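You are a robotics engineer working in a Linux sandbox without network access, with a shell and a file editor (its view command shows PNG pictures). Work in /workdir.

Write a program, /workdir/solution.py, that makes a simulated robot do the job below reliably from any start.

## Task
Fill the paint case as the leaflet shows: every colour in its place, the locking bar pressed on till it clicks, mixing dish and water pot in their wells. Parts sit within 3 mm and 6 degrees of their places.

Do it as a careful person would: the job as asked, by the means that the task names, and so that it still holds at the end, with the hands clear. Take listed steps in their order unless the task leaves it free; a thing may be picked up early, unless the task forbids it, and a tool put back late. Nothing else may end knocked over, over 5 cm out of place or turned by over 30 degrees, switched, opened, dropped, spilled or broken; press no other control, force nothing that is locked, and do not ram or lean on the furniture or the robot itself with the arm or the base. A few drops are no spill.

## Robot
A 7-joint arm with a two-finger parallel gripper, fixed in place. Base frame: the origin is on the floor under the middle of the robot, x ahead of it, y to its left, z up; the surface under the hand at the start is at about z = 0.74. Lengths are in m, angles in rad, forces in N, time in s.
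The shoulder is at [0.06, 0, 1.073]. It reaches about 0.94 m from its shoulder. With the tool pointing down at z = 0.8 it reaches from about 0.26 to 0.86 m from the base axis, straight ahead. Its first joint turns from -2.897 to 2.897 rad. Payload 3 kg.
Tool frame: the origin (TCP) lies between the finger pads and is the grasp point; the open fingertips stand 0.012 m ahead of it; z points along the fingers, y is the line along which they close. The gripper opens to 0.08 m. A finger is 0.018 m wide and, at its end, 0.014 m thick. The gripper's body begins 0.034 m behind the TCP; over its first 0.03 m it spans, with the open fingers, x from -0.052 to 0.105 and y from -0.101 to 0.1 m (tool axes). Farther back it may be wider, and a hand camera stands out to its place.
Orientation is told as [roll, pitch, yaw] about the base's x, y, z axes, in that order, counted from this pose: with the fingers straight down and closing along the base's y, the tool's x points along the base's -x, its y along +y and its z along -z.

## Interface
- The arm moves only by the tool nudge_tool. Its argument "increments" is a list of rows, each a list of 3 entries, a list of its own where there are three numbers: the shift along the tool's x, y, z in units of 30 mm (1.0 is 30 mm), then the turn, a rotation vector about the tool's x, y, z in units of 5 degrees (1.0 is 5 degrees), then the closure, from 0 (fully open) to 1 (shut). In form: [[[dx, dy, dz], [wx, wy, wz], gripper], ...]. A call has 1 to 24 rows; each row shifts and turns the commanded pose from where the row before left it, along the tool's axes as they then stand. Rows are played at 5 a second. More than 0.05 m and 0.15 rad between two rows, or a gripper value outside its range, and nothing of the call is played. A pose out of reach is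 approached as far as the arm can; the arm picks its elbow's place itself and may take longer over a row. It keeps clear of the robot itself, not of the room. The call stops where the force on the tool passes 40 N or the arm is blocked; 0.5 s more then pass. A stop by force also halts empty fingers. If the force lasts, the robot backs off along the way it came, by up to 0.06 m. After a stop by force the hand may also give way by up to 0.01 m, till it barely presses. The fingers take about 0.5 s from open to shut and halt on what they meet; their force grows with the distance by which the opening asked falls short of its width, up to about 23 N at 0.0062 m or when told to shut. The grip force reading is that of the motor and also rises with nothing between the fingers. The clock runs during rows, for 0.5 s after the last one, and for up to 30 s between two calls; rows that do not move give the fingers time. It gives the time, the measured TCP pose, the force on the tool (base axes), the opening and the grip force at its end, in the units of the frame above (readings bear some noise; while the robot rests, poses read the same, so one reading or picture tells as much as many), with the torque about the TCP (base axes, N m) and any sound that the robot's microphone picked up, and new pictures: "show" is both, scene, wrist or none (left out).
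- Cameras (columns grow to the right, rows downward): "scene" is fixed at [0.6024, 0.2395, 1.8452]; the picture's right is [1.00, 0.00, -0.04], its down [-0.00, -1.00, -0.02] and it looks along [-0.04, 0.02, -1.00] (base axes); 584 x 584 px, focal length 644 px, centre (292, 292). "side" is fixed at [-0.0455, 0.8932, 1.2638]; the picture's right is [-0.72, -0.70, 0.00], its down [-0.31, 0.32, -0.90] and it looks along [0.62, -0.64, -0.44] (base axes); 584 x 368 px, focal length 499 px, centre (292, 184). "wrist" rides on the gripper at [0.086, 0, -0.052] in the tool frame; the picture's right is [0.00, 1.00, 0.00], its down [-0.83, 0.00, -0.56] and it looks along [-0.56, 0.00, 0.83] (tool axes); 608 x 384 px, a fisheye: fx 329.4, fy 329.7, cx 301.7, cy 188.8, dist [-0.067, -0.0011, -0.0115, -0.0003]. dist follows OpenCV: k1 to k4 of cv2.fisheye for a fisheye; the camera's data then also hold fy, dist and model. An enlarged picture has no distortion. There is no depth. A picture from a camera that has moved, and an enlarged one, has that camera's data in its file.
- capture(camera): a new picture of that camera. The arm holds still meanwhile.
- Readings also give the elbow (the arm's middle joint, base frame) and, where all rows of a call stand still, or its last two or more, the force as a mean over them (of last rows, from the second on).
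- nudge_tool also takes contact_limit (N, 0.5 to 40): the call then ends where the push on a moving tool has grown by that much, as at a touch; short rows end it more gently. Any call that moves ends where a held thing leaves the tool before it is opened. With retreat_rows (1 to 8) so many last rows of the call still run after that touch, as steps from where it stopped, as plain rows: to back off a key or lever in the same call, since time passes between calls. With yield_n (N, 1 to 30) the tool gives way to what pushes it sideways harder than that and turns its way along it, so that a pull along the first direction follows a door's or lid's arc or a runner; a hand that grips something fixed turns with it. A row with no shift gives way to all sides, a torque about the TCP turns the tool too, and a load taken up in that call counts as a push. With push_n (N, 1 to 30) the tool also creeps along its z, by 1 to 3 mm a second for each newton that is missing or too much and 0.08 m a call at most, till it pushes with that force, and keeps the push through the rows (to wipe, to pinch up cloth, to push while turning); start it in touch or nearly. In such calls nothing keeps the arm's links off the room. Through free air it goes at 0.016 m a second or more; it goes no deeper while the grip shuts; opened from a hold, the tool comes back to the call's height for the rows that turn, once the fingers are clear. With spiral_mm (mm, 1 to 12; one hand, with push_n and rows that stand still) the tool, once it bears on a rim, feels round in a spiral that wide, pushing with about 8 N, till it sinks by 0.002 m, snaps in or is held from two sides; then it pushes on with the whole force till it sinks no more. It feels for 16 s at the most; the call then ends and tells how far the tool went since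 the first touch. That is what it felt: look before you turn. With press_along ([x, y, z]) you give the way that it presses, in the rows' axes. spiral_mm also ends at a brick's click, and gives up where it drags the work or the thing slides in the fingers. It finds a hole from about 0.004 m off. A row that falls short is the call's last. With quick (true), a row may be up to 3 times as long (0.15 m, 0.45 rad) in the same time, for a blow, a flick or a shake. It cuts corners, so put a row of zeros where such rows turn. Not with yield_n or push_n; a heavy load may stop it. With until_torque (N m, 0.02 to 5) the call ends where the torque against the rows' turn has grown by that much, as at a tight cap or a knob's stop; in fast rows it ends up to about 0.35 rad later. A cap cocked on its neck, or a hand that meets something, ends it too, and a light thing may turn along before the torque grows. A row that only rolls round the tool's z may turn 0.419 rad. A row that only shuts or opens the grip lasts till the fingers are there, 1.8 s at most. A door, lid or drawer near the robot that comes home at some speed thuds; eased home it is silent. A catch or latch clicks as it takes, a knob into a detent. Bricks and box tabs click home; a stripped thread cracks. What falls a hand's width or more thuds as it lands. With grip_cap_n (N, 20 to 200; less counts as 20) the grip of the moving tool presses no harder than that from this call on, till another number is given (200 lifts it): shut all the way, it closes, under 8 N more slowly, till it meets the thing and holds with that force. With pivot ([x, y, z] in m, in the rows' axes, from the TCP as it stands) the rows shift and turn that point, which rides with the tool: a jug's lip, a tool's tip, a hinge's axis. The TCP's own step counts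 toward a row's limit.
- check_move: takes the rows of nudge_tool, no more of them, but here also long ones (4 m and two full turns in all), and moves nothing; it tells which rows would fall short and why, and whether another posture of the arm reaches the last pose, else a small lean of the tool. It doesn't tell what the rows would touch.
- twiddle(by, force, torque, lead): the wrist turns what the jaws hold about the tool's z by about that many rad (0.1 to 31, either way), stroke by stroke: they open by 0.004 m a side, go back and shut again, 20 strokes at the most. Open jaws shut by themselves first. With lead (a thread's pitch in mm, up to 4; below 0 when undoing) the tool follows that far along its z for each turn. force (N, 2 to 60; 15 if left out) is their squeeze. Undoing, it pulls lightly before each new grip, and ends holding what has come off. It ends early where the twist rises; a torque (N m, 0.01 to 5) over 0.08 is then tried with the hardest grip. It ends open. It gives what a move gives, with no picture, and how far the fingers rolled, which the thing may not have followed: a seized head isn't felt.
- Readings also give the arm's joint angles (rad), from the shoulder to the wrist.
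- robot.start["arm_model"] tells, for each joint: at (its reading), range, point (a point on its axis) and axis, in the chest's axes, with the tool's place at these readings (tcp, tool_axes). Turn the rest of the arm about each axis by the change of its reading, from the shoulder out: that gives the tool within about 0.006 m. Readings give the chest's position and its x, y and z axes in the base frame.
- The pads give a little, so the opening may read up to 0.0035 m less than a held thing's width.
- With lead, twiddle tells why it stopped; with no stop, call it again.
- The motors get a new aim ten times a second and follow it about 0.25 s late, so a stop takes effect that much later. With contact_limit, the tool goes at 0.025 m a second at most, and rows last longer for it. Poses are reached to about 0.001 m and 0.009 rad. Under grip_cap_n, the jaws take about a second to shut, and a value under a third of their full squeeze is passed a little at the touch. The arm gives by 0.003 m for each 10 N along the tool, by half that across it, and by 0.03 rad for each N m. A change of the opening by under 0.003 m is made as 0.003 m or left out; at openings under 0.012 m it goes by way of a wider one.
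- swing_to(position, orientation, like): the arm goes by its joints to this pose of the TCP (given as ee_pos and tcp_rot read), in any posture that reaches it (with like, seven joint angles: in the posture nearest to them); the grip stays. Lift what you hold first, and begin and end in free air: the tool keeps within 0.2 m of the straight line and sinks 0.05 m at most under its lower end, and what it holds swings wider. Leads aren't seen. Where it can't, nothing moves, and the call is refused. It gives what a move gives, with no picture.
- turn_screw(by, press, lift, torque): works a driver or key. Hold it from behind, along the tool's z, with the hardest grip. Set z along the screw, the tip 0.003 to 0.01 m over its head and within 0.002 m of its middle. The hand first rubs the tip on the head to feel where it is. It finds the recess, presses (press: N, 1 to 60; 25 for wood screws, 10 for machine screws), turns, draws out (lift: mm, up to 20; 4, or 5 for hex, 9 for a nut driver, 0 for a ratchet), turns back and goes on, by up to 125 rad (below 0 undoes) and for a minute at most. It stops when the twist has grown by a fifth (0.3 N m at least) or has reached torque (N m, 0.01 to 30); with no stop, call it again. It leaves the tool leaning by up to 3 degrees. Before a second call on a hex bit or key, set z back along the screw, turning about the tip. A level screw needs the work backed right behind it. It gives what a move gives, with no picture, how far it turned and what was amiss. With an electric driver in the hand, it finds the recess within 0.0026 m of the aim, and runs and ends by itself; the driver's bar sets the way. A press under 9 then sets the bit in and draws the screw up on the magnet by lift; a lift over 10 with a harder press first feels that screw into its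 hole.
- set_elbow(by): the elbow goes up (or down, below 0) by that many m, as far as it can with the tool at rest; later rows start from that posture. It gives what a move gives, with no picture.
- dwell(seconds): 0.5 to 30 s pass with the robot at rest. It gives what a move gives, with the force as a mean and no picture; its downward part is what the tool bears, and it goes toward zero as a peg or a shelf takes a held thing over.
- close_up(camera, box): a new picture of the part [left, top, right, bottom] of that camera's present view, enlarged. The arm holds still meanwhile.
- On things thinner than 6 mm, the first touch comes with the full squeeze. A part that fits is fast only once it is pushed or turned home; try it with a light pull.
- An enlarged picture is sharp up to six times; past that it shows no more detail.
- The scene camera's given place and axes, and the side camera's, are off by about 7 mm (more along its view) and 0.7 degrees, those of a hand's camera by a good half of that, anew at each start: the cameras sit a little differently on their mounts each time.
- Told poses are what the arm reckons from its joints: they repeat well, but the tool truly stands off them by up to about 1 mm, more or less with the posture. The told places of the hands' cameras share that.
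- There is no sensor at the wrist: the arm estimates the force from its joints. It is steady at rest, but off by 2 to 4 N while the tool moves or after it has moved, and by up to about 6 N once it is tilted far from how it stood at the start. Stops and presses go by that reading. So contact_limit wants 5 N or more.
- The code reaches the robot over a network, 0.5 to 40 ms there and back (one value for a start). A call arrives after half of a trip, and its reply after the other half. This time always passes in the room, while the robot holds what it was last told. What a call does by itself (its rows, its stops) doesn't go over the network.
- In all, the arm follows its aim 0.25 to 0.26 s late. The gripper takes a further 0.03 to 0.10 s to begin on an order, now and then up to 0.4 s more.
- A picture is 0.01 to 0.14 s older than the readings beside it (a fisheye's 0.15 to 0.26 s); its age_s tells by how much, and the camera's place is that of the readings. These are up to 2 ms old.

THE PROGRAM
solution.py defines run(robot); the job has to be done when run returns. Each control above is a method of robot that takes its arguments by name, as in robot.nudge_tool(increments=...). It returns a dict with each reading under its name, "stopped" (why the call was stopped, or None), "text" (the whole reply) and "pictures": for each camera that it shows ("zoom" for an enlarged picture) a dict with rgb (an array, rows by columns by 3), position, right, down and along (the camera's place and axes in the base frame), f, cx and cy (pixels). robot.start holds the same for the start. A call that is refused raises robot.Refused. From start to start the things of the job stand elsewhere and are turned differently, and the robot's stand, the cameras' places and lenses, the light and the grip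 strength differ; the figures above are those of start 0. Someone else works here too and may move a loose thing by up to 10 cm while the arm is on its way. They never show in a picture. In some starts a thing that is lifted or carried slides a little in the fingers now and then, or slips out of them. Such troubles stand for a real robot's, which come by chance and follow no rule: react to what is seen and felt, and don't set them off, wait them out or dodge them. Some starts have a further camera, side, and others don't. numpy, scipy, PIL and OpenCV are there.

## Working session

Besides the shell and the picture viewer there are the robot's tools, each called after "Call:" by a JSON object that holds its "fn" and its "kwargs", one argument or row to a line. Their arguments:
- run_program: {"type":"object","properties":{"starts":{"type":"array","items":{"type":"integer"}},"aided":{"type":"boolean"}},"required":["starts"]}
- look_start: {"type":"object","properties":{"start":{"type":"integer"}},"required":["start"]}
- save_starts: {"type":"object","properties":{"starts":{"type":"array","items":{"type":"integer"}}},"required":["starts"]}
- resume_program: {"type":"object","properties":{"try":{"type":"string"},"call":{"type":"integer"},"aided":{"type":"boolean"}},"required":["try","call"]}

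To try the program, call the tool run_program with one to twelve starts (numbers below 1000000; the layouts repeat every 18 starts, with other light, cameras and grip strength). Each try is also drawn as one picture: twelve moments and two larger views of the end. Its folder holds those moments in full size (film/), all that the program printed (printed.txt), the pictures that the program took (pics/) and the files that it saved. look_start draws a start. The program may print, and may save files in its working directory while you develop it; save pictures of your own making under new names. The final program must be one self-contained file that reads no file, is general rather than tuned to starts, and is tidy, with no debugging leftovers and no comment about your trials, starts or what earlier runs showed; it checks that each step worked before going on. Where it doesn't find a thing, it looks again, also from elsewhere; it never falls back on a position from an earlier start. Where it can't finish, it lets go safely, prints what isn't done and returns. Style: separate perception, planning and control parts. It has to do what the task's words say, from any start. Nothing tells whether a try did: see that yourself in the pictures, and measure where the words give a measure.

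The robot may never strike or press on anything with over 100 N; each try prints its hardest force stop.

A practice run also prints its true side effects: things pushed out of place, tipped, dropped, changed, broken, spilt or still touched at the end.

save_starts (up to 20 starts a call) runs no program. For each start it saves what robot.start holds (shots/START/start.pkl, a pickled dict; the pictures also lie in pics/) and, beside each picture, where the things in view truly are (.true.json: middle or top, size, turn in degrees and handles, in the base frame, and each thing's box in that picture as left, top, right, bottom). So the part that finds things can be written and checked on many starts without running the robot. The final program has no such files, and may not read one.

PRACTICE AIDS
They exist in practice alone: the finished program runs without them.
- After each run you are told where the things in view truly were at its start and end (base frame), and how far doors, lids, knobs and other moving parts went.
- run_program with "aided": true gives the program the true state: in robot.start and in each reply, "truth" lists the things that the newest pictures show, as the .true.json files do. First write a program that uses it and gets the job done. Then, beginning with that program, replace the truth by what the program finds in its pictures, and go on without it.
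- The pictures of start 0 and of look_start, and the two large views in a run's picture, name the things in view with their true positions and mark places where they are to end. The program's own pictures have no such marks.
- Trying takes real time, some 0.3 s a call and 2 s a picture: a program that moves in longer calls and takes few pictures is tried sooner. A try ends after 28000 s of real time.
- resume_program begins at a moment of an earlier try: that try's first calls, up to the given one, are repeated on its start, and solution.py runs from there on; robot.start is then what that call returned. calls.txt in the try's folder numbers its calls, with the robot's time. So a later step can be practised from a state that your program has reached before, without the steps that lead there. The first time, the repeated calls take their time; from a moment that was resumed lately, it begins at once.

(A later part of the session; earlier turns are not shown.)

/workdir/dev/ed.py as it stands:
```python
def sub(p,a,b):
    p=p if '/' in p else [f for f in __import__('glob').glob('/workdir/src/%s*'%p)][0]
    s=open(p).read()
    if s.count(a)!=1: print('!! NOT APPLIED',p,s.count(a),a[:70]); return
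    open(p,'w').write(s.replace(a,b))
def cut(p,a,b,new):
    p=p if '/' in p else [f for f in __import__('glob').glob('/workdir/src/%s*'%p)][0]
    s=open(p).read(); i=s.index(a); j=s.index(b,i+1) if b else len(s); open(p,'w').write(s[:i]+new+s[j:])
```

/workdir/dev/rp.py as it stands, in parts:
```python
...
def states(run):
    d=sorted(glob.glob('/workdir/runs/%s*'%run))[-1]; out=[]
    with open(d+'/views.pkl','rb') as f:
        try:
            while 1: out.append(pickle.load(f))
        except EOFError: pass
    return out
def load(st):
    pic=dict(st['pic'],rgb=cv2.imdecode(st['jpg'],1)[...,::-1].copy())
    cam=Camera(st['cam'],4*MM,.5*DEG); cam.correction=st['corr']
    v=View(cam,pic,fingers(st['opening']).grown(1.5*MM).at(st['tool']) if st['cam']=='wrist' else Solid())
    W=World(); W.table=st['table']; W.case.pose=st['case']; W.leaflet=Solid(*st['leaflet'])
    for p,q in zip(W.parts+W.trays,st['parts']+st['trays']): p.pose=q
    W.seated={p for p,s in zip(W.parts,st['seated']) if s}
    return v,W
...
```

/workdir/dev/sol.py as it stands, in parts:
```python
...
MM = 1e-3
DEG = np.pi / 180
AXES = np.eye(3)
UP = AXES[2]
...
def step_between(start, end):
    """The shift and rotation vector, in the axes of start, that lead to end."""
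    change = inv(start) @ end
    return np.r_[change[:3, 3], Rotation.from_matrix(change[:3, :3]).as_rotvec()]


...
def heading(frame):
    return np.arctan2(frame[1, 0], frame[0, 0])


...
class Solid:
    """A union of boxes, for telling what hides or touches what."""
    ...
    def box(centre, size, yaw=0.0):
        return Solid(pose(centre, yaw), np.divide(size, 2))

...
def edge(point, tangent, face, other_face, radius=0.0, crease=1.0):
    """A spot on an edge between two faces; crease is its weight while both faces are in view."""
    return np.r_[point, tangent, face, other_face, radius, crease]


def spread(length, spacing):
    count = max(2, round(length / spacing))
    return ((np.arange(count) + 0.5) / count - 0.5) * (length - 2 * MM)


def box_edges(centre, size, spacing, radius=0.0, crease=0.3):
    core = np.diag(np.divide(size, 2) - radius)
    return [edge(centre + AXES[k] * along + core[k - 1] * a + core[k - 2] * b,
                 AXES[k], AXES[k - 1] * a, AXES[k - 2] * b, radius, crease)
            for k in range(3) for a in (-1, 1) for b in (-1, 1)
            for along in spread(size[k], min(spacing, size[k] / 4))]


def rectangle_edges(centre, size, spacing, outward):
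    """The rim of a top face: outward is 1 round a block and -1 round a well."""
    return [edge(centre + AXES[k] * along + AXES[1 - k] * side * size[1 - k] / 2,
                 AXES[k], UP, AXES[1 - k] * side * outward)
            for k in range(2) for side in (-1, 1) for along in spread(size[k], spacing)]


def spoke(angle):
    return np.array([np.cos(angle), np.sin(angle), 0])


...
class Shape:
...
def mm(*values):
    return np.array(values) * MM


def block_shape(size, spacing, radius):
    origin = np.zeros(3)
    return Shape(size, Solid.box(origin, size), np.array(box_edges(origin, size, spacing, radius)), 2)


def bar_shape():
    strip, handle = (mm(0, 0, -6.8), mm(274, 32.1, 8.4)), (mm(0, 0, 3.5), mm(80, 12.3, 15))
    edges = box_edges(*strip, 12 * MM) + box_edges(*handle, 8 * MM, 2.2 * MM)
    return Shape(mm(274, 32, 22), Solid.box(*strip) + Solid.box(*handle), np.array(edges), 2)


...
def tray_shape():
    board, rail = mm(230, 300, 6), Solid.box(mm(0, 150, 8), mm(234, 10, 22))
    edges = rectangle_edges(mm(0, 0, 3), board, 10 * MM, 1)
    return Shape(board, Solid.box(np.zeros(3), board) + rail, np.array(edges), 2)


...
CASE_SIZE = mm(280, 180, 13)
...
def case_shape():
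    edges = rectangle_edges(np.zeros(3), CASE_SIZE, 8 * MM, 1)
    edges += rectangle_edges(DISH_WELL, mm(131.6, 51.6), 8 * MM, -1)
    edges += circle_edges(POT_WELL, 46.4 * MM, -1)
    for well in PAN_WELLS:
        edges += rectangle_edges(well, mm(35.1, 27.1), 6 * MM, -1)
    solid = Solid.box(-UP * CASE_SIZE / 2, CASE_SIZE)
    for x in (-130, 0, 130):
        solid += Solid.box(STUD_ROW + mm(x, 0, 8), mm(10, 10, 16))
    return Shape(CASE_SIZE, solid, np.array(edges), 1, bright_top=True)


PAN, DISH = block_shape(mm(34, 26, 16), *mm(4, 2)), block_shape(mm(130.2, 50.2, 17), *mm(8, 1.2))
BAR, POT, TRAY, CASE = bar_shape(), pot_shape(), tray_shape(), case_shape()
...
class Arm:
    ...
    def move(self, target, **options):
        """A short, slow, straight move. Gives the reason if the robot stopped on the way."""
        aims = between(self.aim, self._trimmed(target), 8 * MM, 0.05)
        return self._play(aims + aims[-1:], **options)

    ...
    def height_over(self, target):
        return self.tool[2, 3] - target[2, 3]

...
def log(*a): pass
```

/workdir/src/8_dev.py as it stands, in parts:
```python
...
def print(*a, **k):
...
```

```bash
cd /workdir && cat src/7_job.py src/8_dev.py; cat dev/build.sh dev/ed.py dev/rp.py dev/p6.py
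```

```text
# ======================================================================================
# The job
# ======================================================================================

PARKING_PLACES = [(0.33, -0.15, 1.05), (0.25, 0.3, 1.05)]
HIGH_LOOK, LOW_LOOK, HOVER = 90 * MM, 40 * MM, 32 * MM
TRIES_PER_PART = 10


class Job:
    def __init__(self, robot):
        self.arm = Arm(robot)
        self.eyes = Eyes(robot, self.arm)
        self.world = World()
        self.grasp = None   # set while the fingers hold a part
        self.hold = None    # that part's pose in the tool's frame

    # ------------------------------------------------------------------ getting about

    def go(self, goal):
        """Travel to a pose, clear of all that is known; a held part is carried low."""
        if self.grasp:
            part = self.grasp.part
            body = apply(self.hold, part.shape.solid.skin(8 * MM))
            skin = np.vstack([hand_skin(self.arm.opening), body])
            lift = self.arm.tool[2, 3] - apply(self.arm.tool, body)[:, 2].min() + 36 * MM
            route = plan_route(self.world, self.arm.aim, goal, skin, lift, part)
        else:
            route = plan_route(self.world, self.arm.aim, goal, hand_skin(self.arm.opening), 0.1)
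        if route is None:
            raise Trouble('there is no free way for the arm')
        self.arm.travel(route, 0.03 if self.grasp else 0.045)

    def park(self, place):
        """Take the arm out of the scene camera's way."""
        now = self.arm.aim
        turn = np.clip(attitude(now)[0] - bearing(now[:3, 3]), -0.5, 2.1)
        goal = tool_pose(place, turn + bearing(place))
        if self.world.table is None:
            self.arm.travel([raised(now, max(0, 0.9 - now[2, 3])), goal])
        else:
            self.go(goal)

    # ------------------------------------------------------------------ looking

    def set_up(self, place):
        """Find the case, and calibrate both cameras on it."""
        world, eyes = self.world, self.eyes
        self.park(place)
        rough = find_case(eyes.from_above(), pose([0.6, 0, 0.753]), (0.45, 0.75))
        if rough is None:
            raise Trouble('the case is not in sight')
        above = eyes.from_above(surroundings(rough, CASE_SIZE, 0.02))
        seen, _ = refine(CASE, rough, [above], Solid(), doubt_of(5, 0, 3), mm(4, 3, 2, 1))

        views = []
        for place, yaw, lean in [(mm(0, -10, 160), 90, 0), (mm(60, -20, 100), 0, 0), (mm(-60, -20, 100), 180, 0),
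                                 (mm(0, -60, 120), 258, 25), (mm(0, -60, 85), 90, 22)]:
            tool = seen @ tool_pose(place, yaw * DEG, lean * DEG)
            if reachable(tool):
                self.arm.travel([tool])
                views.append(eyes.from_hand(surroundings(seen, CASE_SIZE, 0.02)))
        case = find_case(views[0], pose(seen[:3, 3]), (0.2, 0.2)) if len(views) > 2 else None
        if case is None:
            raise Trouble('the wrist camera does not see the case')
        case, backing = calibrate(eyes.wrist, case, views, Solid(), doubt_of(20, 20, 5))
        if backing < LIKELY:
            raise Trouble('the views of the case do not agree')
        eyes.scene.correction = inv(above.told) @ case @ inv(seen) @ above.frame
        calibrate(eyes.scene, case, [above], Solid(), doubt_of(0))
        world.table = case[2, 3] - CASE_SIZE[2]
        world.move_case(case)

    def survey(self, place=PARKING_PLACES[0]):
        """Bring the whole world model up to date with the scene camera."""
        world, eyes = self.world, self.eyes
        self.park(place)
        wide = eyes.from_above()
        if not world.follow_case(wide):
            raise Trouble('the case is not in sight')
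        world.chart_table(wide)
        zones = [world.case.pose @ pose(mm(x, -25, 0)) for x in (-290, 0, 290)]
        world.update([wide] + [eyes.from_above(surroundings(zone, mm(300, 380, 0), 0)) for zone in zones])

    def hunt(self, part):
        """Look for a missing part with the arm parked elsewhere, then with the wrist camera."""
        self.survey(PARKING_PLACES[1])
        for x in (0, -0.25, 0.25):
            tool = self.world.case.pose @ tool_pose([x, -0.2, 0.2], np.pi / 2)
            if part.pose is None and reachable(tool):
                self.go(tool)
                view = self.eyes.from_hand(surroundings(self.world.case.pose @ pose([x, 0, 0]), CASE_SIZE, 0.1))
                view.gauge_light(self.world.bare_table)
                self.world.find(part, [view])
        if part.pose is None:
            raise Trouble('it is not in sight')

    def measure_hold(self, view, rough):
        """Fit the held part's pose in the tool's frame."""
        tool, shape = self.arm.tool, self.grasp.part.shape
        square = self.arm.opening < self.grasp.grip.width + MM
        for scale in (1, 2.5):
            slide, swing = scale * (2.5 if rough else 1), scale * (5 if rough else 2) * 0.034 / shape.size.max()
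            spread = np.array([mm(slide, 1, slide), np.array([1 if square else 8, swing + 1, 1]) * DEG])
            doubt = np.sqrt(spread ** 2 @ self.hold[:3, :3] ** 2).ravel()
            guess = search(shape, tool @ self.hold, [view], doubt)
            frame, backing = refine(shape, guess, [view], Solid(), doubt)
            log('hold', step_between(tool @ self.hold, frame), backing, self.arm.opening)
            if backing > LIKELY + 0.1:
                self.hold = inv(tool) @ frame
                return True
        return False

    def look_at_held(self, margin):
        self.check_hold()
        part = self.grasp.part
        part.pose = self.arm.tool @ self.hold
        return self.eyes.from_hand(surroundings(part.pose, part.shape.size, margin))

    def check_hold(self):
        if not self.arm.holds(self.grasp.grip.width):
            raise Trouble('it is not in the fingers')

    def measure_case(self, view):
        case = self.world.case
        frame, backing = refine(CASE, case.pose, [view], self.world.blockers(case), doubt_of(3, 1, 1.5),
                                mm(4, 3, 2, 1, 1))
        log('case', step_between(case.pose, frame), backing)
        if backing < LIKELY:
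            raise Trouble('the case is not where it was')
        self.world.move_case(frame)

    # ------------------------------------------------------------------ handling

    def approach(self, grasp, to_seat):
        """Come down over a part, measuring it twice. Gives the grasp that suits the measurement."""
        world, part, views = self.world, grasp.part, []
        for height, margin in ((HIGH_LOOK, 60 * MM), (LOW_LOOK, 30 * MM)):
            self.arm.open_to(grasp.opening)
            self.go(raised(grasp.tool, height))
            views.append(self.eyes.from_hand(surroundings(part.pose, part.shape.size, margin)))
            frame, _ = world.fit(part, part.pose, views)
            backing = support(part.shape, frame, views[-1:], world.blockers(part))
            log('look', step_between(part.pose, frame), backing, tilt(frame) / DEG)
            if backing < LIKELY:
                raise Trouble('it is not where it was')
            part.pose = frame
            grasp = plan_grasp(world, part, self.arm.aim, to_seat)
            if grasp is None:
                raise Trouble('the fingers have no room')
        return grasp

    def take(self, grasp):
        arm = self.arm
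        arm.open_to(grasp.opening)
        if not in_line(arm.aim, grasp.tool):
            self.go(raised(grasp.tool, LOW_LOOK))
        arm.settle(raised(grasp.tool, 0.75 * LOW_LOOK))
        if arm.move(grasp.tool, contact_limit=8) or arm.height_over(grasp.tool) > 2 * MM:
            raise Trouble('the fingers met something on the way down')
        arm.shut()
        log('took', step_between(grasp.tool, arm.tool), arm.opening, attitude(grasp.tool) / DEG, grasp.direct)
        grasp.tool = arm.tool
        self.grasp, self.hold = grasp, grasp.hold()
        self.check_hold()
        arm.move(raised(grasp.tool, HOVER))
        self.check_hold()

    def release(self):
        """Open the fingers a little and lift them straight off."""
        arm = self.arm
        if self.grasp:
            self.grasp.part.pose = arm.tool @ self.hold
            arm.open_to(max(arm.opening, self.grasp.grip.width) + 2 * RELEASE_GAP)
            self.grasp = None
        arm.travel([raised(arm.aim, LOW_LOOK)], 0.012)

    def set_down(self):
        """Stand the held part on free table, or failing that on what lies below it."""
        grasp, arm = self.grasp, self.arm
        target = plan_set_down(self.world, grasp.part, self.hold, grasp.grip, arm.aim)
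        if target is None:
            target = raised(arm.aim, self.world.table - arm.aim[2, 3] + FINGERTIP)
        else:
            self.go(raised(target, HOVER))
        self.check_hold()
        arm.move(target, contact_limit=6)
        self.release()

    def line_up(self):
        """Bring the held part just over its seat. Gives the tool's pose when seated, or None."""
        world, arm, grasp = self.world, self.arm, self.grasp
        part, low = grasp.part, False
        target = plan_seating(world, part, self.hold, grasp.grip, arm.aim)
        for _ in range(6):
            if target is None:
                break
            if low:
                arm.settle(raised(target, WELL_DEPTH + 3 * MM))
            else:
                self.go(raised(target, HOVER))
            view = self.look_at_held(45 * MM)
            if not self.measure_hold(view, rough=not low):
                break
            part.pose = arm.tool @ self.hold
            self.measure_case(view)
            before, target = target, plan_seating(world, part, self.hold, grasp.grip, arm.aim)
            if target is None:
                break
            shift, turn = gap(before, target)
            if low and shift < 2.5 * MM and turn < 2.5 * DEG:
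                arm.settle(raised(target, WELL_DEPTH + 3 * MM))
                return target
            low = not low and shift < 4 * MM and turn < 4 * DEG
        return None

    def lower_into_seat(self, target):
        """Go past the rim first, feeling for the opening if the part bears on it, then go home."""
        arm = self.arm
        entered = raised(target, WELL_DEPTH / 2)
        stopped = arm.move(entered)
        self.check_hold()
        log('enter', step_between(entered, arm.tool), arm.reading['wrist_force'])
        if stopped or arm.height_over(entered) > 1.7 * MM:
            arm.feel_for_hole()
            log('SPIRAL', step_between(entered, arm.tool), arm.reading['text'][-300:])
            self.check_hold()
            if arm.height_over(entered) > 1.7 * MM:
                return False
            target = raised(arm.tool, -arm.height_over(target))
            arm.trim[:] = 0
        if self.grasp.part.shape is BAR:
            return self.press_till_click(target)
        arm.move(target)
        log('home', step_between(target, arm.tool), arm.reading['wrist_force'])
        return arm.height_over(target) < 2.5 * MM

    def press_till_click(self, target):
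        arm = self.arm
        for depth in np.arange(0, 22, 2) * MM:
            stopped = arm.move(raised(target, -depth))
            log('press', depth, step_between(target, arm.tool), arm.reading['wrist_force'], arm.sounds)
            if stopped or self.bar_clicked() or arm.upward_force > 33:
                break
        arm.move(raised(target, arm.height_over(target)))
        return self.bar_clicked()

    def bar_clicked(self):
        return any('snap' in sound or 'click' in sound for sound in self.arm.sounds)

    def check_seat(self, part):
        """Measure a part that has just been let go against its seat."""
        world = self.world
        view = self.eyes.from_hand(surroundings(part.pose, part.shape.size, 45 * MM))
        self.measure_case(view)
        seat, blockers = world.seat(part), world.blockers(part)
        level, level_support = refine(part.shape, seat, [view], blockers, doubt_of(1, 0.3, 2), mm(1.5, 1, 1))
        doubt = part.shape.doubt
        free, free_support = refine(part.shape, search(part.shape, seat, [view], doubt), [view], blockers, doubt)
        log('seat', step_between(seat, level), level_support, step_between(seat, free), free_support)
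        shift, turn = gap(seat, level)
        if level_support < max(LIKELY, free_support - 0.15) or shift > 2 * MM or turn > 4 * DEG:
            part.pose = free
            raise Trouble('it does not sit in its place')
        world.seated.add(part)
        part.pose = seat

    def seat_held(self):
        part = self.grasp.part
        self.arm.sounds.clear()
        for _ in range(3):
            target = self.line_up()
            if target is None:
                return False
            if self.lower_into_seat(target):
                self.release()
                self.check_seat(part)
                return True
        return False

    def advance(self, part):
        """One pick and place toward seating the part."""
        if part.pose is None:
            self.hunt(part)
        grasp = plan_step(self.world, part, self.arm.aim)
        if grasp is None:
            raise Trouble('the fingers have no room')
        grasp = self.approach(grasp, to_seat=grasp.part is part)
        self.take(grasp)
        measured = self.measure_hold(self.look_at_held(15 * MM), rough=True)
        if not (grasp.direct and measured and self.seat_held()):
            self.set_down()
            print(f'{grasp.part.name}: set down on the table')

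    def let_go(self):
        """After a trouble: put down what is held, and lift the hand clear."""
        try:
            if self.grasp and self.arm.holds(self.grasp.grip.width):
                self.set_down()
                return
        except Trouble:
            if self.arm.holds(self.grasp.grip.width):
                self.arm.move(raised(self.arm.aim, self.world.table - self.arm.aim[2, 3]), contact_limit=6)
        self.release()

    # ------------------------------------------------------------------ the whole

    def left_to_do(self):
        return [part for part in self.world.parts if part not in self.world.seated]

    def cycle(self, count):
        """Survey, then work on the next part. Gives False once the survey shows all parts seated."""
        if self.world.table is None:
            self.set_up(PARKING_PLACES[count % 2])
        self.survey()
        if not self.left_to_do():
            return False
        part = self.left_to_do()[0]
        log('==', part.name, self.arm.reading['clock'], [p.name for p in self.world.parts if p.pose is None])
        self.advance(part)
        if part in self.world.seated:
            print(f'{part.name}: seated')
        return True

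    def run(self):
        tries = Counter()
        while max(tries.values(), default=0) < TRIES_PER_PART:
            step = next((part.name for part in self.left_to_do()), 'last check')
            try:
                if not self.cycle(tries[step]):
                    return
            except Trouble as trouble:
                print(f'{step}: {trouble}')
                with suppress(Trouble):
                    self.let_go()
            tries[step] += 1
        with suppress(Trouble):
            self.park(PARKING_PLACES[0])


def run(robot):
    job = Job(robot)
    job.run()
    left = [part.name for part in job.left_to_do()]
    print('Not done: ' + ', '.join(left) if left else 'The case is filled and the bar has clicked.')


def log(*items):
    def show(x):
        if isinstance(x, np.ndarray) and x.shape == (6,):
            return '[%.1f %.1f %.1f | %.1f %.1f %.1f]' % (*x[:3] / MM, *x[3:] / DEG)
        if isinstance(x, np.ndarray):
            return str(x.round(1))
        return '%.4g' % x if isinstance(x, (float, np.floating)) else str(x)
    with open('log.txt', 'a') as f:
        print(*map(show, items), file=f)


_print = print


def print(*a, **k):
    if k:
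        _print(*a, **k)
    else:
        log('>>', *a)
        if 'seated' not in a[0]:
            _print(*a)


_pic = Eyes._picture
_count = itertools.count()


def _logged(self, camera, frame, points):
    import pickle
    p = _pic(self, camera, frame, points)
    n = next(_count)
    j = _jobs[0]
    w = j.world
    state = dict(pic={k: v for k, v in p.items() if k != 'rgb'}, jpg=cv2.imencode('.png', p['rgb'][..., ::-1], [cv2.IMWRITE_PNG_COMPRESSION, 1])[1], cam=camera.name, corr=camera.correction, tool=self.arm.tool,
                 opening=self.arm.opening, table=w.table, case=w.case.pose, parts=[q.pose for q in w.parts], trays=[q.pose for q in w.trays],
                 seated=[q in w.seated for q in w.parts], hold=j.hold if j.grasp else None, held=j.grasp.part.name if j.grasp else None,
                 leaflet=(w.leaflet.frames, w.leaflet.halves), truth=self.arm.reading.get('truth'), clock=self.arm.reading['clock'])
    with open('views.pkl', 'ab') as f:
        pickle.dump(state, f)
    if camera.name == 'wrist':
        log('  pic', n)
    return p


Eyes._picture = _logged
_jobs = []
_init = Job.__init__
Job.__init__ = lambda self, robot: (_init(self, robot), _jobs.append(self))[0]


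ONLY = ['dish', 'pot']
if ONLY:
    Job.left_to_do = lambda self: [p for p in self.world.parts if p not in self.world.seated and any(o in p.name for o in ONLY)]
    TRIES_PER_PART = 3

_truth = {}
_zoom = Eyes._picture


def _with_truth(self, camera, frame, points):
    if not hasattr(self, 'wrapped'):
        self.wrapped = real = self.robot

        class Spy:
            def close_up(_, **k):
                r = real.close_up(**k)
                _truth.update({t['name']: t for t in r.get('truth') or []})
                return r
        self.robot = Spy()
    p = _zoom(self, camera, frame, points)
    j = _jobs[0]
    if _truth and camera.name == 'wrist' and j.world.table:
        q = j.left_to_do()[0]
        t, c = _truth.get(q.name.replace(' pan', ' paint pan')), _truth['paint case']
        if t:
            log('    TRUE', apply(inv(pose([*c['centre'][:2], .753], c['yaw'] * DEG) @ q.seat), np.array([t['centre']]))[0] / MM, t['yaw'] - c['yaw'], t['tilt'], t['foot_top_z'])
    return p


Eyes._picture = _with_truth
#!/bin/sh
cd /workdir; cat src/*.py > solution.py; (cat src/[1-7]*.py; echo "def log(*a): pass") > dev/sol.py
def sub(p,a,b):
    p=p if '/' in p else [f for f in __import__('glob').glob('/workdir/src/%s*'%p)][0]
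    s=open(p).read()
    if s.count(a)!=1: print('!! NOT APPLIED',p,s.count(a),a[:70]); return
    open(p,'w').write(s.replace(a,b))
def cut(p,a,b,new):
    p=p if '/' in p else [f for f in __import__('glob').glob('/workdir/src/%s*'%p)][0]
    s=open(p).read(); i=s.index(a); j=s.index(b,i+1) if b else len(s); open(p,'w').write(s[:i]+new+s[j:])
import sys,glob,pickle; sys.path.insert(0,'/workdir/dev')
from sol import *; import ov
np.set_printoptions(precision=1,suppress=True,linewidth=200)
def states(run):
    d=sorted(glob.glob('/workdir/runs/%s*'%run))[-1]; out=[]
    with open(d+'/views.pkl','rb') as f:
        try:
            while 1: out.append(pickle.load(f))
        except EOFError: pass
    return out
def load(st):
    pic=dict(st['pic'],rgb=cv2.imdecode(st['jpg'],1)[...,::-1].copy())
    cam=Camera(st['cam'],4*MM,.5*DEG); cam.correction=st['corr']
    v=View(cam,pic,fingers(st['opening']).grown(1.5*MM).at(st['tool']) if st['cam']=='wrist' else Solid())
    W=World(); W.table=st['table']; W.case.pose=st['case']; W.leaflet=Solid(*st['leaflet'])
    for p,q in zip(W.parts+W.trays,st['parts']+st['trays']): p.pose=q
    W.seated={p for p,s in zip(W.parts,st['seated']) if s}
    return v,W
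def part(W,n): return [p for p in W.parts if n in p.name][0]
if __name__=='__main__':
    S=states(sys.argv[1]); ims=[]; size=int(sys.argv[2])
    for a in sys.argv[3:]:
        n=int(a.rstrip('o')); v,W=load(S[n])
        im=ov.draw(v,[(p.shape,p.pose) for p in W.parts+[W.case] if p.pose is not None] if a.endswith('o') else [],1,W.blockers().grown(-3*MM))
        im=cv2.resize(im,(size,size),interpolation=cv2.INTER_AREA); cv2.putText(im,str(n),(4,20),0,.7,(255,0,255),2); ims.append(im)
    ov.tile(ims,min(len(ims),1600//size))
import sys; sys.path.insert(0,'dev')
from p3 import *; import rp
np.set_printoptions(precision=2)
obs={'pan':[],'dish':[]}
for s,L in logs():
    T=truth(L); W=world(s); W.table=W.case.pose[2,3]-.013; wr=Camera('wrist',4*MM,.5*DEG); wr.correction=cal[s][2]
    for l in L:
        if not l['tag'].startswith('look'): continue
        p=[p for p in W.parts if p.name.startswith(l['tag'][5:])][0]; t=T[key(p)]
        if t['tilt'] or key(p) in('brown','black','pot','bar'): continue
        v=View(wr,l['pic'],fingers(l['w']).grown(2*MM).at(tool(l)))
        g=pose([*t['centre'][:2],W.table+.006+p.shape.size[2]/2],t['yaw']*DEG); B=W.blockers(p).near(g[:3,3],.2)
        g,_=refine(p.shape,g,[v],B,doubt_of(3,0,3),mm(3,2,1,1)); obs['pan' if p.shape is PAN else key(p)].append([[0,1,5],g,v,B])
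for run in('008_start7','009_start7'):
    for st in rp.states(run):
        if st['held'] and st['cam']=='wrist' and ('pan' in st['held'] or 'dish' in st['held']):
            v,W=rp.load(st); obs[st['held'].split()[1]].append([list(range(6)),st['tool']@st['hold'],v,Solid()])
def mk(x,sh,sp):
    size=mm(x[0],x[1],sh.size[2]*1e3)
    top=[e for e in box_edges(np.zeros(3),size,sp*MM,x[2]*MM,.5) if e[2]>0 and abs(e[5])<.5]
    low=[e for e in box_edges(mm(0,0,x[4]),size,sp*MM,x[3]*MM,1e-3) if (e[8]<-.5 or e[11]<-.5)]
    ver=[e for e in box_edges(np.zeros(3),size,sp*MM,x[5]*MM,1e-3) if abs(e[5])>.5 and e[2]>-.004]
    return Shape(sh.size,sh.solid,np.array(top+low+ver),2)
for name,base,sp,x in[('pan',PAN,4,[34,26,1.5,1.5,.5,2]),('dish',DISH,8,[130,50,1,1,3,1])]:
    x=np.array(x,float)
    for it in range(7):
        sh=mk(x,base,sp); H=np.eye(len(x))*1.; b=np.zeros(len(x)); res=[]; ds=[mk(x+np.eye(len(x))[k]*1e-3,base,sp) for k in range(len(x))]; sup=[]
        for o in obs[name]:
            o[1],q=refine(sh,o[1],[o[2]],o[3],doubt_of(3,0,3) if len(o[0])==3 else doubt_of(2,2,2,2),mm(1.5,1)); sup.append(q)
            m=match(sh,o[1],o[2],o[3],MM); P=outline(sh,o[1],o[2])[0]; idx=[np.abs(P-q).sum(1).argmin() for q in m.points]
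            J=np.array([dot(outline(d,o[1],o[2])[0][idx]-m.points,m.across)/1e-6 for d in ds]).T; A=m.slopes(o[1])[:,o[0]]
            r=m.offsets*1e3; w=m.weights*m.trust/(1+(r/.25)**2); Q=np.linalg.pinv((A.T*w)@A+1e-8*np.eye(len(o[0])))@(A.T*w); J=J-A@(Q@J); r=r-A@(Q@r)
            H+=(J.T*w)@J; b+=(J.T*w)@r; res+=list(r[m.weights>.4])
        x+=np.linalg.solve(H,b)
    print(name,len(obs[name]),'L W rtop rlow foot rvert',x,np.sqrt(np.diag(np.linalg.inv(H)))*.5,'med|r| %.3f'%np.median(np.abs(res)),np.mean(sup))
```

```bash
cd /workdir && cat > /tmp/e1.py <<'EOF'
import sys; sys.path.insert(0,'/workdir/dev')
from ed import *
cut('2','def box_edges','def spoke','''def rectangle_edges(centre, size, spacing, outward=1, face=UP, radius=0.0, crease=1.0):
    """The rim of a level face: outward is 1 round a block and -1 round a well."""
    return [edge(centre - face * radius + AXES[k] * along
                 + AXES[1 - k] * side * (size[1 - k] / 2 - radius),
                 AXES[k], face, AXES[1 - k] * side * outward, radius, crease)
            for k in range(2) for side in (-1, 1) for along in spread(size[k], spacing)]


def box_edges(centre, size, spacing, rim=0.0, corner=0.0, heel=0.0, foot=0.0):
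    """A block with edges of radius rim on top, corner at the sides and heel below.

    Where its base is chamfered, the lower edges show higher up, by foot.
    """
    half = size / 2
    uprights = [edge(centre + (half - corner) * [a, b, 0] + UP * z, UP, AXES[0] * a, AXES[1] * b,
                     corner, 0)
                for a in (-1, 1) for b in (-1, 1) for z in np.array([-0.2, 0.3, 0.7]) * half[2]]
    top = rectangle_edges(centre + UP * half, size, spacing, 1, UP, rim, 0.5)
    base = rectangle_edges(centre + UP * (foot - half), size, spacing, 1, -UP, heel, 0)
    return top + uprights + base


''')
cut('2','def block_shape','def bar_shape','''def block_shape(size, *details):
    origin = np.zeros(3)
    return Shape(size, Solid.box(origin, size), np.array(box_edges(origin, size, *details)), 2)


''')
sub('2',"box_edges(*handle, 8 * MM, 2.2 * MM)","box_edges(*handle, *mm(8, 2.2, 2.2, 2.2))")
sub('2',"PAN, DISH = block_shape(mm(34, 26, 16), *mm(4, 2)), block_shape(mm(130.2, 50.2, 17), *mm(8, 1.2))",
"PAN = block_shape(mm(34.1, 26.2, 16), *mm(4, 0.7, 2, 5.2, -1.35))\nDISH = block_shape(mm(130.8, 50.55, 17), *mm(8, 1.45, 2.1, 1.35, 3.1))")
sub('2',"rectangle_edges(mm(0, 0, 3), board, 10 * MM, 1)","rectangle_edges(mm(0, 0, 3), board, 10 * MM)")
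sub('2',"rectangle_edges(np.zeros(3), CASE_SIZE, 8 * MM, 1)","rectangle_edges(np.zeros(3), CASE_SIZE, 8 * MM)")
sub('7','''        arm.move(target)
        log('home', step_between(target, arm.tool), arm.reading['wrist_force'])
        return arm.height_over(target) < 2.5 * MM
''','''        arm.move(target)
        log('home', step_between(target, arm.tool), arm.reading['wrist_force'])
        return arm.height_over(target) < 2.5 * MM
''')
EOF
python /tmp/e1.py; dev/build.sh; cd dev; python -c "
from sol import *
for s in (PAN,DISH,BAR,POT,CASE): print(s.edges.shape)
"; cat ../runs/009_start7/log.txt | head -80
```

```text
(76, 14)
(100, 14)
(176, 14)
(360, 14)
(458, 14)
  pic 2
  pic 3
  pic 4
  pic 5
  pic 6
== mixing dish 31.6 []
  pic 11
    TRUE [318.   31.   -0.5] 3 0 [0.746, 0.763]
look [-0.6 -0.4 0.0 | -0.0 -0.0 0.0] 0.8751 8.538e-07
  pic 12
    TRUE [318.   31.   -0.5] 3 0 [0.746, 0.763]
look [-0.1 -0.1 -0.0 | -0.0 0.0 -0.0] 0.9456 1.479e-06
took [0.2 0.2 -0.4 | 0.1 0.3 -0.1] 0.05 [-86.9  -0.    0. ] True
  pic 13
    TRUE [318.   32.   32.5] 3 0 [0.778, 0.795]
hold [0.4 0.8 -0.5 | 0.1 0.3 -0.1] 0.9314 0.05
>> mixing dish: the arm did not arrive (stopped in row 12: the held thing left the tool; the commanded pose is now the measured one)
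== mixing dish 61.9 []
  pic 18
    TRUE [225.   23.    4.5] 56 4 [0.746, 0.771]
look [-1.3 0.6 2.3 | -0.0 0.1 0.1] 0.9369 4.157
  pic 19
    TRUE [225.   23.    4.5] 56 4 [0.746, 0.771]
look [-0.0 -0.1 -0.3 | 0.1 0.0 -0.0] 0.9411 4.207
took [0.1 0.3 -0.2 | -0.2 0.0 -0.1] 0.05 [-34.4  -0.   -0. ] True
  pic 20
    TRUE [223.   24.   36.5] 56 4 [0.778, 0.803]
hold [0.0 0.9 -0.5 | 2.7 0.3 -0.1] 0.9162 0.05
  pic 21
    TRUE [ 1.   1.  33.5] 180 0 [0.779, 0.797]
hold [0.6 -1.6 -0.0 | 0.4 -0.3 0.1] 0.8345 0.05
case [-0.2 0.2 0.0 | -0.0 0.0 0.1] 0.9549
  pic 22
    TRUE [ 1.  -1.  10.5] 180 0 [0.757, 0.774]
hold [0.2 0.1 0.1 | 0.2 0.1 0.0] 0.7923 0.05
case [-0.0 -0.1 0.2 | -0.0 0.0 -0.0] 0.9643
enter [0.0 0.6 0.1 | -0.3 -0.1 0.1] [0.7, 0.0, -1.3]
home [-0.0 0.2 -1.4 | -0.3 0.3 0.0] [1.1, 0.3, 2.2]
  pic 23
    TRUE [ 1.  -1.   2.5] 180 2 [0.746, 0.768]
case [0.2 0.1 -0.0 | 0.0 0.0 0.0] 0.9298
seat [0.0 0.3 -0.1 | 0.0 -0.0 0.5] 0.5737 [1.0 -0.2 2.0 | 0.2 -2.1 -0.3] 0.854
>> mixing dish: it does not sit in its place
== mixing dish 102.4 []
  pic 28
    TRUE [ 1.  -1.   2.5] 180 2 [0.746, 0.768]
look [-0.3 0.7 0.2 | -0.2 0.1 -0.0] 0.8888 2.033
  pic 29
    TRUE [ 1.  -1.   2.5] 180 2 [0.746, 0.768]
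look [0.1 -0.3 -0.1 | -1.1 -0.0 0.0] 0.7784 2.299
took [-0.3 -0.0 0.2 | -0.4 -0.1 -0.3] 0.05 [90.3 -0.   0. ] True
>> mixing dish: it is not in the fingers
>> Not done: mixing dish, water pot
```

Call:
{"fn": "run_program", "kwargs": {
  "starts": [7,3],
  "aided": true
}}

```text
start 7: the program ran to its end; ended at 112 s after 86 calls; force stops 0; side effects: none; picture: runs/010_start7/film.png
truly, at the start (base frame, m): paint case middle [0.611, 0.213, 0.755], turned -90.0 degrees; white paint pan middle [0.577, -0.079, 0.754], turned 7.0 degrees; yellow paint pan middle [0.515, 0.394, 0.754], turned -153.0 degrees; orange paint pan middle [0.531, -0.159, 0.754], turned -10.0 degrees; red paint pan middle [0.58, 0.538, 0.754], turned 80.0 degrees; pink paint pan middle [0.581, 0.483, 0.754], turned 52.0 degrees; purple paint pan middle [0.591, 0.033, 0.754], turned -170.0 degrees; blue paint pan middle [0.48, 0.0, 0.753], turned 12.0 degrees; teal paint pan middle [0.577, -0.16, 0.754], turned -87.0 degrees; green paint pan middle [0.517, 0.511, 0.754], turned -82.0 degrees; brown paint pan middle [0.634, -0.082, 0.754], turned 6.0 degrees; grey paint pan middle [0.665, 0.51, 0.754], turned -96.0 degrees; black paint pan middle [0.595, 0.43, 0.754], turned -88.0 degrees; mixing dish middle [0.695, -0.06, 0.754], turned -87.0 degrees; water pot middle [0.74, 0.46, 0.771], turned -90.0 degrees; locking bar middle [0.63, 0.585, 0.757], turned 0.0 degrees
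truly, at the end (base frame, m): paint case middle [0.611, 0.213, 0.755], turned -90.0 degrees; white paint pan middle [0.577, -0.079, 0.754], turned 8.0 degrees; yellow paint pan middle [0.515, 0.394, 0.754], turned -153.0 degrees; orange paint pan middle [0.531, -0.159, 0.754], turned -10.0 degrees; red paint pan middle [0.58, 0.538, 0.754], turned 80.0 degrees; pink paint pan middle [0.581, 0.483, 0.754], turned 52.0 degrees; purple paint pan middle [0.591, 0.033, 0.754], turned -170.0 degrees; blue paint pan middle [0.48, 0.0, 0.753], turned 12.0 degrees; teal paint pan middle [0.577, -0.16, 0.754], turned -87.0 degrees; green paint pan middle [0.517, 0.511, 0.754], turned -82.0 degrees; brown paint pan middle [0.634, -0.082, 0.754], turned 6.0 degrees; grey paint pan middle [0.665, 0.51, 0.754], turned -96.0 degrees; black paint pan middle [0.595, 0.43, 0.754], turned -88.0 degrees; mixing dish middle [0.664, 0.257, 0.754], turned 90.0 degrees; water pot middle [0.666, 0.123, 0.771], turned -94.0 degrees; locking bar middle [0.63, 0.585, 0.757], turned 0.0 degrees
The case is filled and the bar has clicked.

start 3: the program ran to its end; ended at 63 s after 41 calls; force stops 0; side effects: none; picture: runs/010_start3/film.png
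truly, at the start (base frame, m): paint case middle [0.703, 0.119, 0.755], turned -90.0 degrees; white paint pan middle [0.718, -0.075, 0.754], turned 126.0 degrees; yellow paint pan middle [0.65, 0.412, 0.754], turned 79.0 degrees; orange paint pan middle [0.622, -0.177, 0.754], turned -119.0 degrees; red paint pan middle [0.58, 0.397, 0.753], turned 154.0 degrees; pink paint pan middle [0.645, 0.358, 0.754], turned -31.0 degrees; purple paint pan middle [0.681, -0.203, 0.754], turned 41.0 degrees; blue paint pan middle [0.578, -0.097, 0.752], turned -24.0 degrees; teal paint pan middle [0.738, -0.167, 0.754], turned 84.0 degrees; green paint pan middle [0.765, 0.33, 0.754], turned -82.0 degrees; brown paint pan middle [0.689, -0.143, 0.754], turned 62.0 degrees; grey paint pan middle [0.765, 0.41, 0.754], turned -96.0 degrees; black paint pan middle [0.655, 0.294, 0.754], turned 34.0 degrees; mixing dish middle [0.795, -0.16, 0.754], turned -87.0 degrees; water pot middle [0.84, 0.36, 0.771], turned -90.0 degrees; locking bar middle [0.73, 0.485, 0.757], turned 0.0 degrees
truly, at the end (base frame, m): paint case middle [0.703, 0.119, 0.755], turned -90.0 degrees; white paint pan middle [0.718, -0.075, 0.754], turned 126.0 degrees; yellow paint pan middle [0.65, 0.412, 0.754], turned 79.0 degrees; orange paint pan middle [0.622, -0.177, 0.754], turned -119.0 degrees; red paint pan middle [0.58, 0.397, 0.753], turned 154.0 degrees; pink paint pan middle [0.645, 0.358, 0.754], turned -31.0 degrees; purple paint pan middle [0.681, -0.203, 0.754], turned 41.0 degrees; blue paint pan middle [0.578, -0.097, 0.752], turned -24.0 degrees; teal paint pan middle [0.738, -0.167, 0.754], turned 84.0 degrees; green paint pan middle [0.765, 0.33, 0.754], turned -82.0 degrees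; brown paint pan middle [0.689, -0.143, 0.754], turned 62.0 degrees; grey paint pan middle [0.765, 0.41, 0.754], turned -96.0 degrees; black paint pan middle [0.655, 0.294, 0.754], turned 34.0 degrees; mixing dish middle [0.795, -0.16, 0.754], turned -87.0 degrees; water pot middle [0.84, 0.36, 0.771], turned -90.0 degrees; locking bar middle [0.73, 0.485, 0.757], turned 0.0 degrees
mixing dish: it is not where it was
mixing dish: it is not where it was
mixing dish: it is not where it was
Not done: mixing dish, water pot
```

```bash
cd /workdir && cat runs/010_start7/log.txt; echo; cat runs/010_start3/log.txt; python dev/rp.py 010_start3 520 7o 10o 11o 11
```

```text
  pic 2
  pic 3
  pic 4
  pic 5
  pic 6
== mixing dish 31.8 []
  pic 11
    TRUE [318.   31.   -0.5] 3 0 [0.746, 0.763]
look [-0.2 0.7 0.0 | -0.0 -0.0 0.0] 0.9564 8.538e-07
  pic 12
    TRUE [318.   31.   -0.5] 3 0 [0.746, 0.763]
look [-0.1 -0.2 0.0 | -0.0 -0.0 -0.0] 0.9541 8.538e-07
took [0.7 -0.3 -0.3 | -0.0 0.0 -0.3] 0.05 [-87.  -0.   0.] True
  pic 13
    TRUE [318.   31.   32.5] 3 0 [0.778, 0.795]
hold [0.4 0.5 -0.3 | 0.1 -0.0 -0.3] 0.9626 0.05
  pic 14
    TRUE [-1.   1.  32.5] 180 0 [0.778, 0.796]
hold [0.7 -1.2 0.3 | 0.1 -0.4 0.1] 0.8623 0.05
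case [0.0 0.1 0.5 | -0.0 0.0 0.1] 0.9539
  pic 15
    TRUE [ 0.  -1.  10.5] 180 0 [0.756, 0.774]
hold [-0.1 -0.2 -0.2 | -0.1 0.0 -0.0] 0.8428 0.05
case [-0.1 0.2 -0.1 | -0.0 0.0 0.0] 0.9564
enter [0.3 0.0 -0.3 | 0.1 -0.0 0.1] [1.6, -0.6, -2.4]
home [0.4 0.1 0.1 | -0.0 -0.1 0.1] [0.7, 0.0, -1.8]
  pic 16
    TRUE [ 1.   0.  -0.5] 180 0 [0.746, 0.763]
case [-0.2 -0.1 0.1 | 0.0 0.0 0.0] 0.961
seat [0.4 0.0 -0.5 | -0.0 0.0 -0.2] 0.8609 [0.2 0.0 -0.8 | -0.0 0.3 -0.2] 0.8662
>> mixing dish: seated
== water pot 74.7 []
  pic 21
    TRUE [-337.   76.    0.] 0 0 [0.746, 0.796]
look [-0.4 -1.6 0.0 | 0.0 0.0 -0.7] 0.9555 0
  pic 22
    TRUE [-337.   76.    0.] 0 0 [0.746, 0.796]
look [-0.3 0.0 -0.0 | -0.0 -0.0 2.3] 0.9572 1.909e-06
took [-0.5 -0.2 -0.9 | -0.1 -0.0 -0.2] 0.0497 [183.1  14.    0. ] True
  pic 23
    TRUE [-338.   75.   32.] 0 1 [0.777, 0.828]
hold [0.7 -0.5 0.5 | 0.6 0.7 0.5] 0.9158 0.0497
  pic 24
    TRUE [ 1.  1. 31.] -4 1 [0.776, 0.828]
hold [0.3 -0.0 -1.4 | -0.1 0.8 0.5] 0.8368 0.0493
case [-0.6 0.3 -0.1 | -0.0 0.0 0.1] 0.9326
  pic 25
    TRUE [-1.  3. 11.] -4 2 [0.756, 0.808]
hold [-0.1 0.2 0.6 | 0.3 0.1 -0.5] 0.8649 0.0493
case [0.1 0.0 0.3 | 0.0 0.0 -0.0] 0.9187
enter [0.4 0.0 0.5 | -0.4 -0.2 -0.4] [0.1, 0.6, 0.4]
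home [0.4 -0.0 -0.1 | -0.4 -0.3 -0.4] [-0.4, -0.1, -0.2]
  pic 26
    TRUE [0. 2. 0.] -4 0 [0.746, 0.796]
case [0.2 -0.1 -0.2 | 0.0 0.0 0.1] 0.9358
seat [0.1 -0.4 -0.7 | 0.0 0.0 -0.8] 0.8912 [0.2 -1.0 -1.5 | 2.0 0.1 2.7] 0.8612
>> water pot: seated
>> The case is filled and the bar has clicked.

  pic 2
  pic 3
  pic 4
  pic 5
  pic 6
== mixing dish 30.1 []
  pic 11
    TRUE [324.   39.   -0.5] 3 0 [0.746, 0.763]
look [-4.2 2.1 0.0 | -0.0 0.0 -0.1] 0.5341 0
>> mixing dish: it is not where it was
== mixing dish 45.9 []
  pic 16
    TRUE [324.   39.   -0.5] 3 0 [0.746, 0.763]
look [-4.2 2.2 0.0 | -0.0 0.0 -0.0] 0.5445 8.538e-07
>> mixing dish: it is not where it was
== mixing dish 54.6 []
  pic 21
    TRUE [324.   39.   -0.5] 3 0 [0.746, 0.763]
look [-3.9 2.2 0.0 | -0.0 0.0 0.0] 0.5387 8.538e-07
>> mixing dish: it is not where it was
>> Not done: mixing dish, water pot
```

View /workdir/v/a.png

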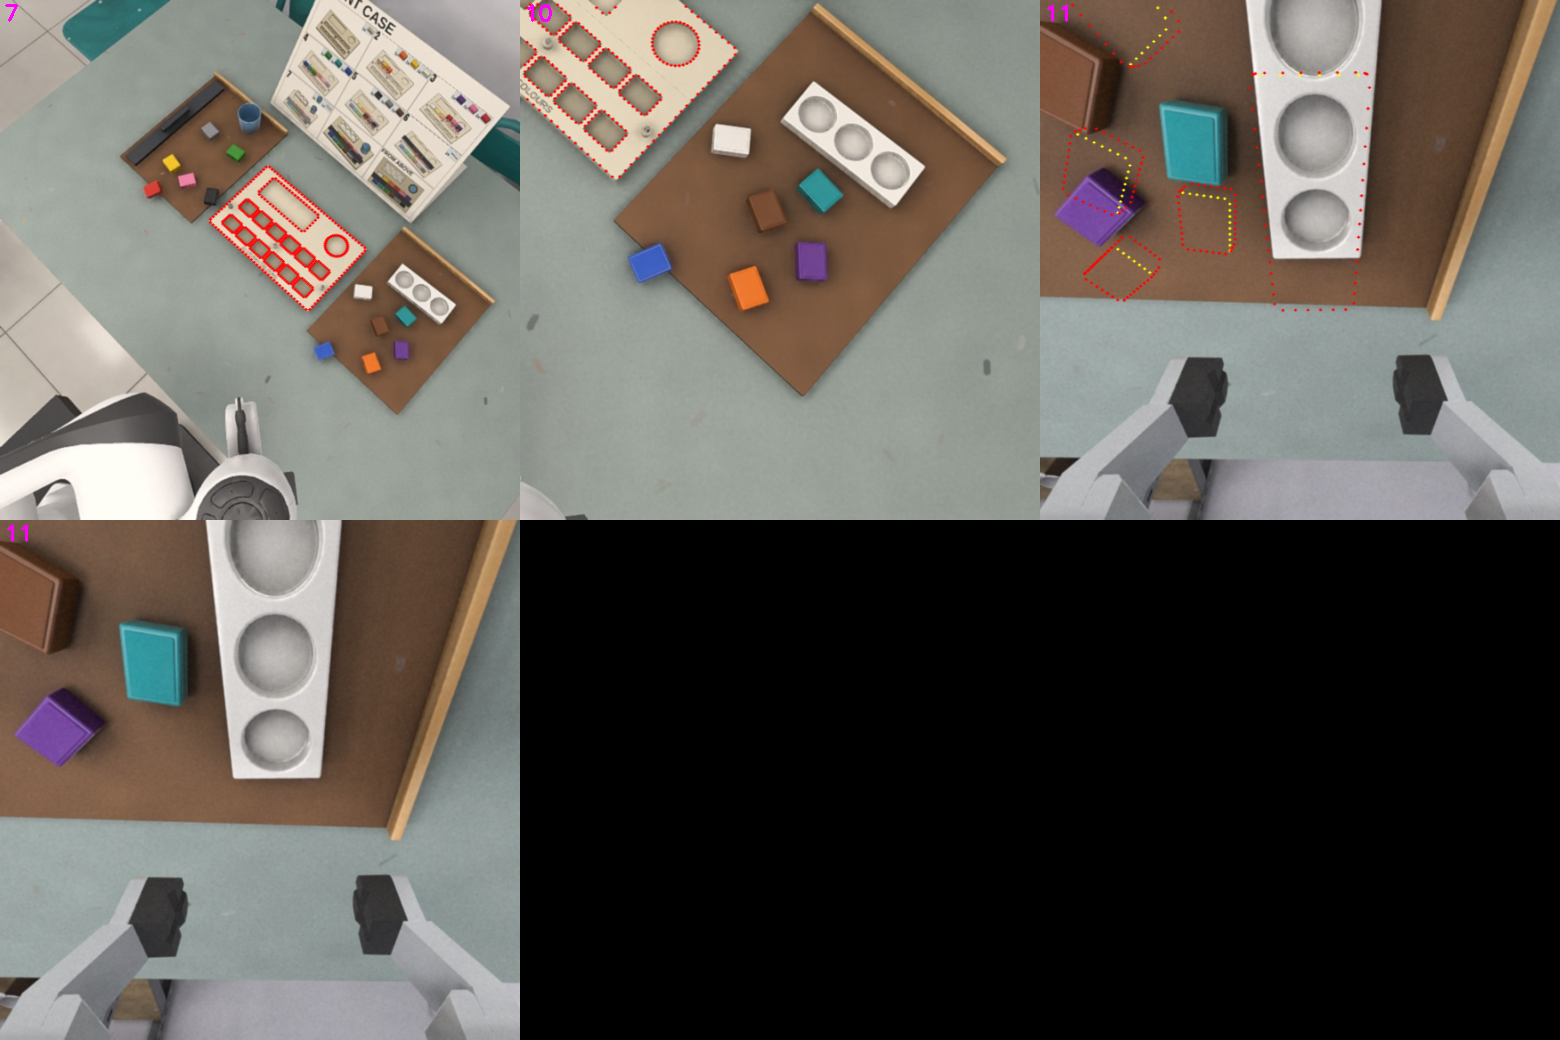

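```bash
cd /workdir && cat > /tmp/a.py <<'EOF'
import sys; sys.path.insert(0,'/workdir/dev')
from rp import *
S=states('010_start3')
np.set_printoptions(precision=3)
for n in (0,1,2,7,11):
    st=S[n]; print(n,st['cam'],None if st['case'] is None else (st['case'][:3,3],heading(st['case'])/DEG), step_between(np.eye(4),st['corr']), st['pic']['position'], st['tool'][:3,3])
v,W=load(S[11])
for p in W.parts: print(p.name,p.position)
EOF
python /tmp/a.py; python dev/rp.py 010_start3 400 0 1 2 3 4 5 6 7
```

```text
0 scene None [0. 0. 0. 0. 0. 0.] [ 0.386 -0.115  1.748] [ 0.33 -0.15  1.05]
1 scene None [0. 0. 0. 0. 0. 0.] [ 0.386 -0.115  1.748] [ 0.33 -0.15  1.05]
2 wrist None [0. 0. 0. 0. 0. 0.] [0.605 0.116 0.962] [0.692 0.117 0.909]
7 scene (array([0.703, 0.079, 0.754]), np.float64(-89.8448938346956)) [ 0.027  0.025 -0.014  0.002 -0.001  0.008] [ 0.386 -0.115  1.748] [ 0.33 -0.15  1.05]
11 wrist (array([0.703, 0.079, 0.754]), np.float64(-89.84465207356232)) [ 0.003  0.001 -0.001  0.009  0.006  0.01 ] [ 0.79  -0.127  0.91 ] [ 0.796 -0.214  0.858]
white pan [ 0.717 -0.115  0.755]
yellow pan [0.651 0.373 0.755]
orange pan [ 0.622 -0.217  0.755]
red pan [0.58  0.359 0.75 ]
pink pan [0.645 0.318 0.755]
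purple pan [ 0.68  -0.242  0.755]
blue pan [ 0.577 -0.136  0.752]
teal pan [ 0.737 -0.206  0.755]
green pan [0.765 0.29  0.755]
brown pan [ 0.688 -0.182  0.755]
grey pan [0.765 0.37  0.755]
black pan [0.655 0.254 0.755]
locking bar [0.731 0.446 0.758]
mixing dish [ 0.795 -0.2    0.755]
water pot [0.841 0.321 0.772]
```

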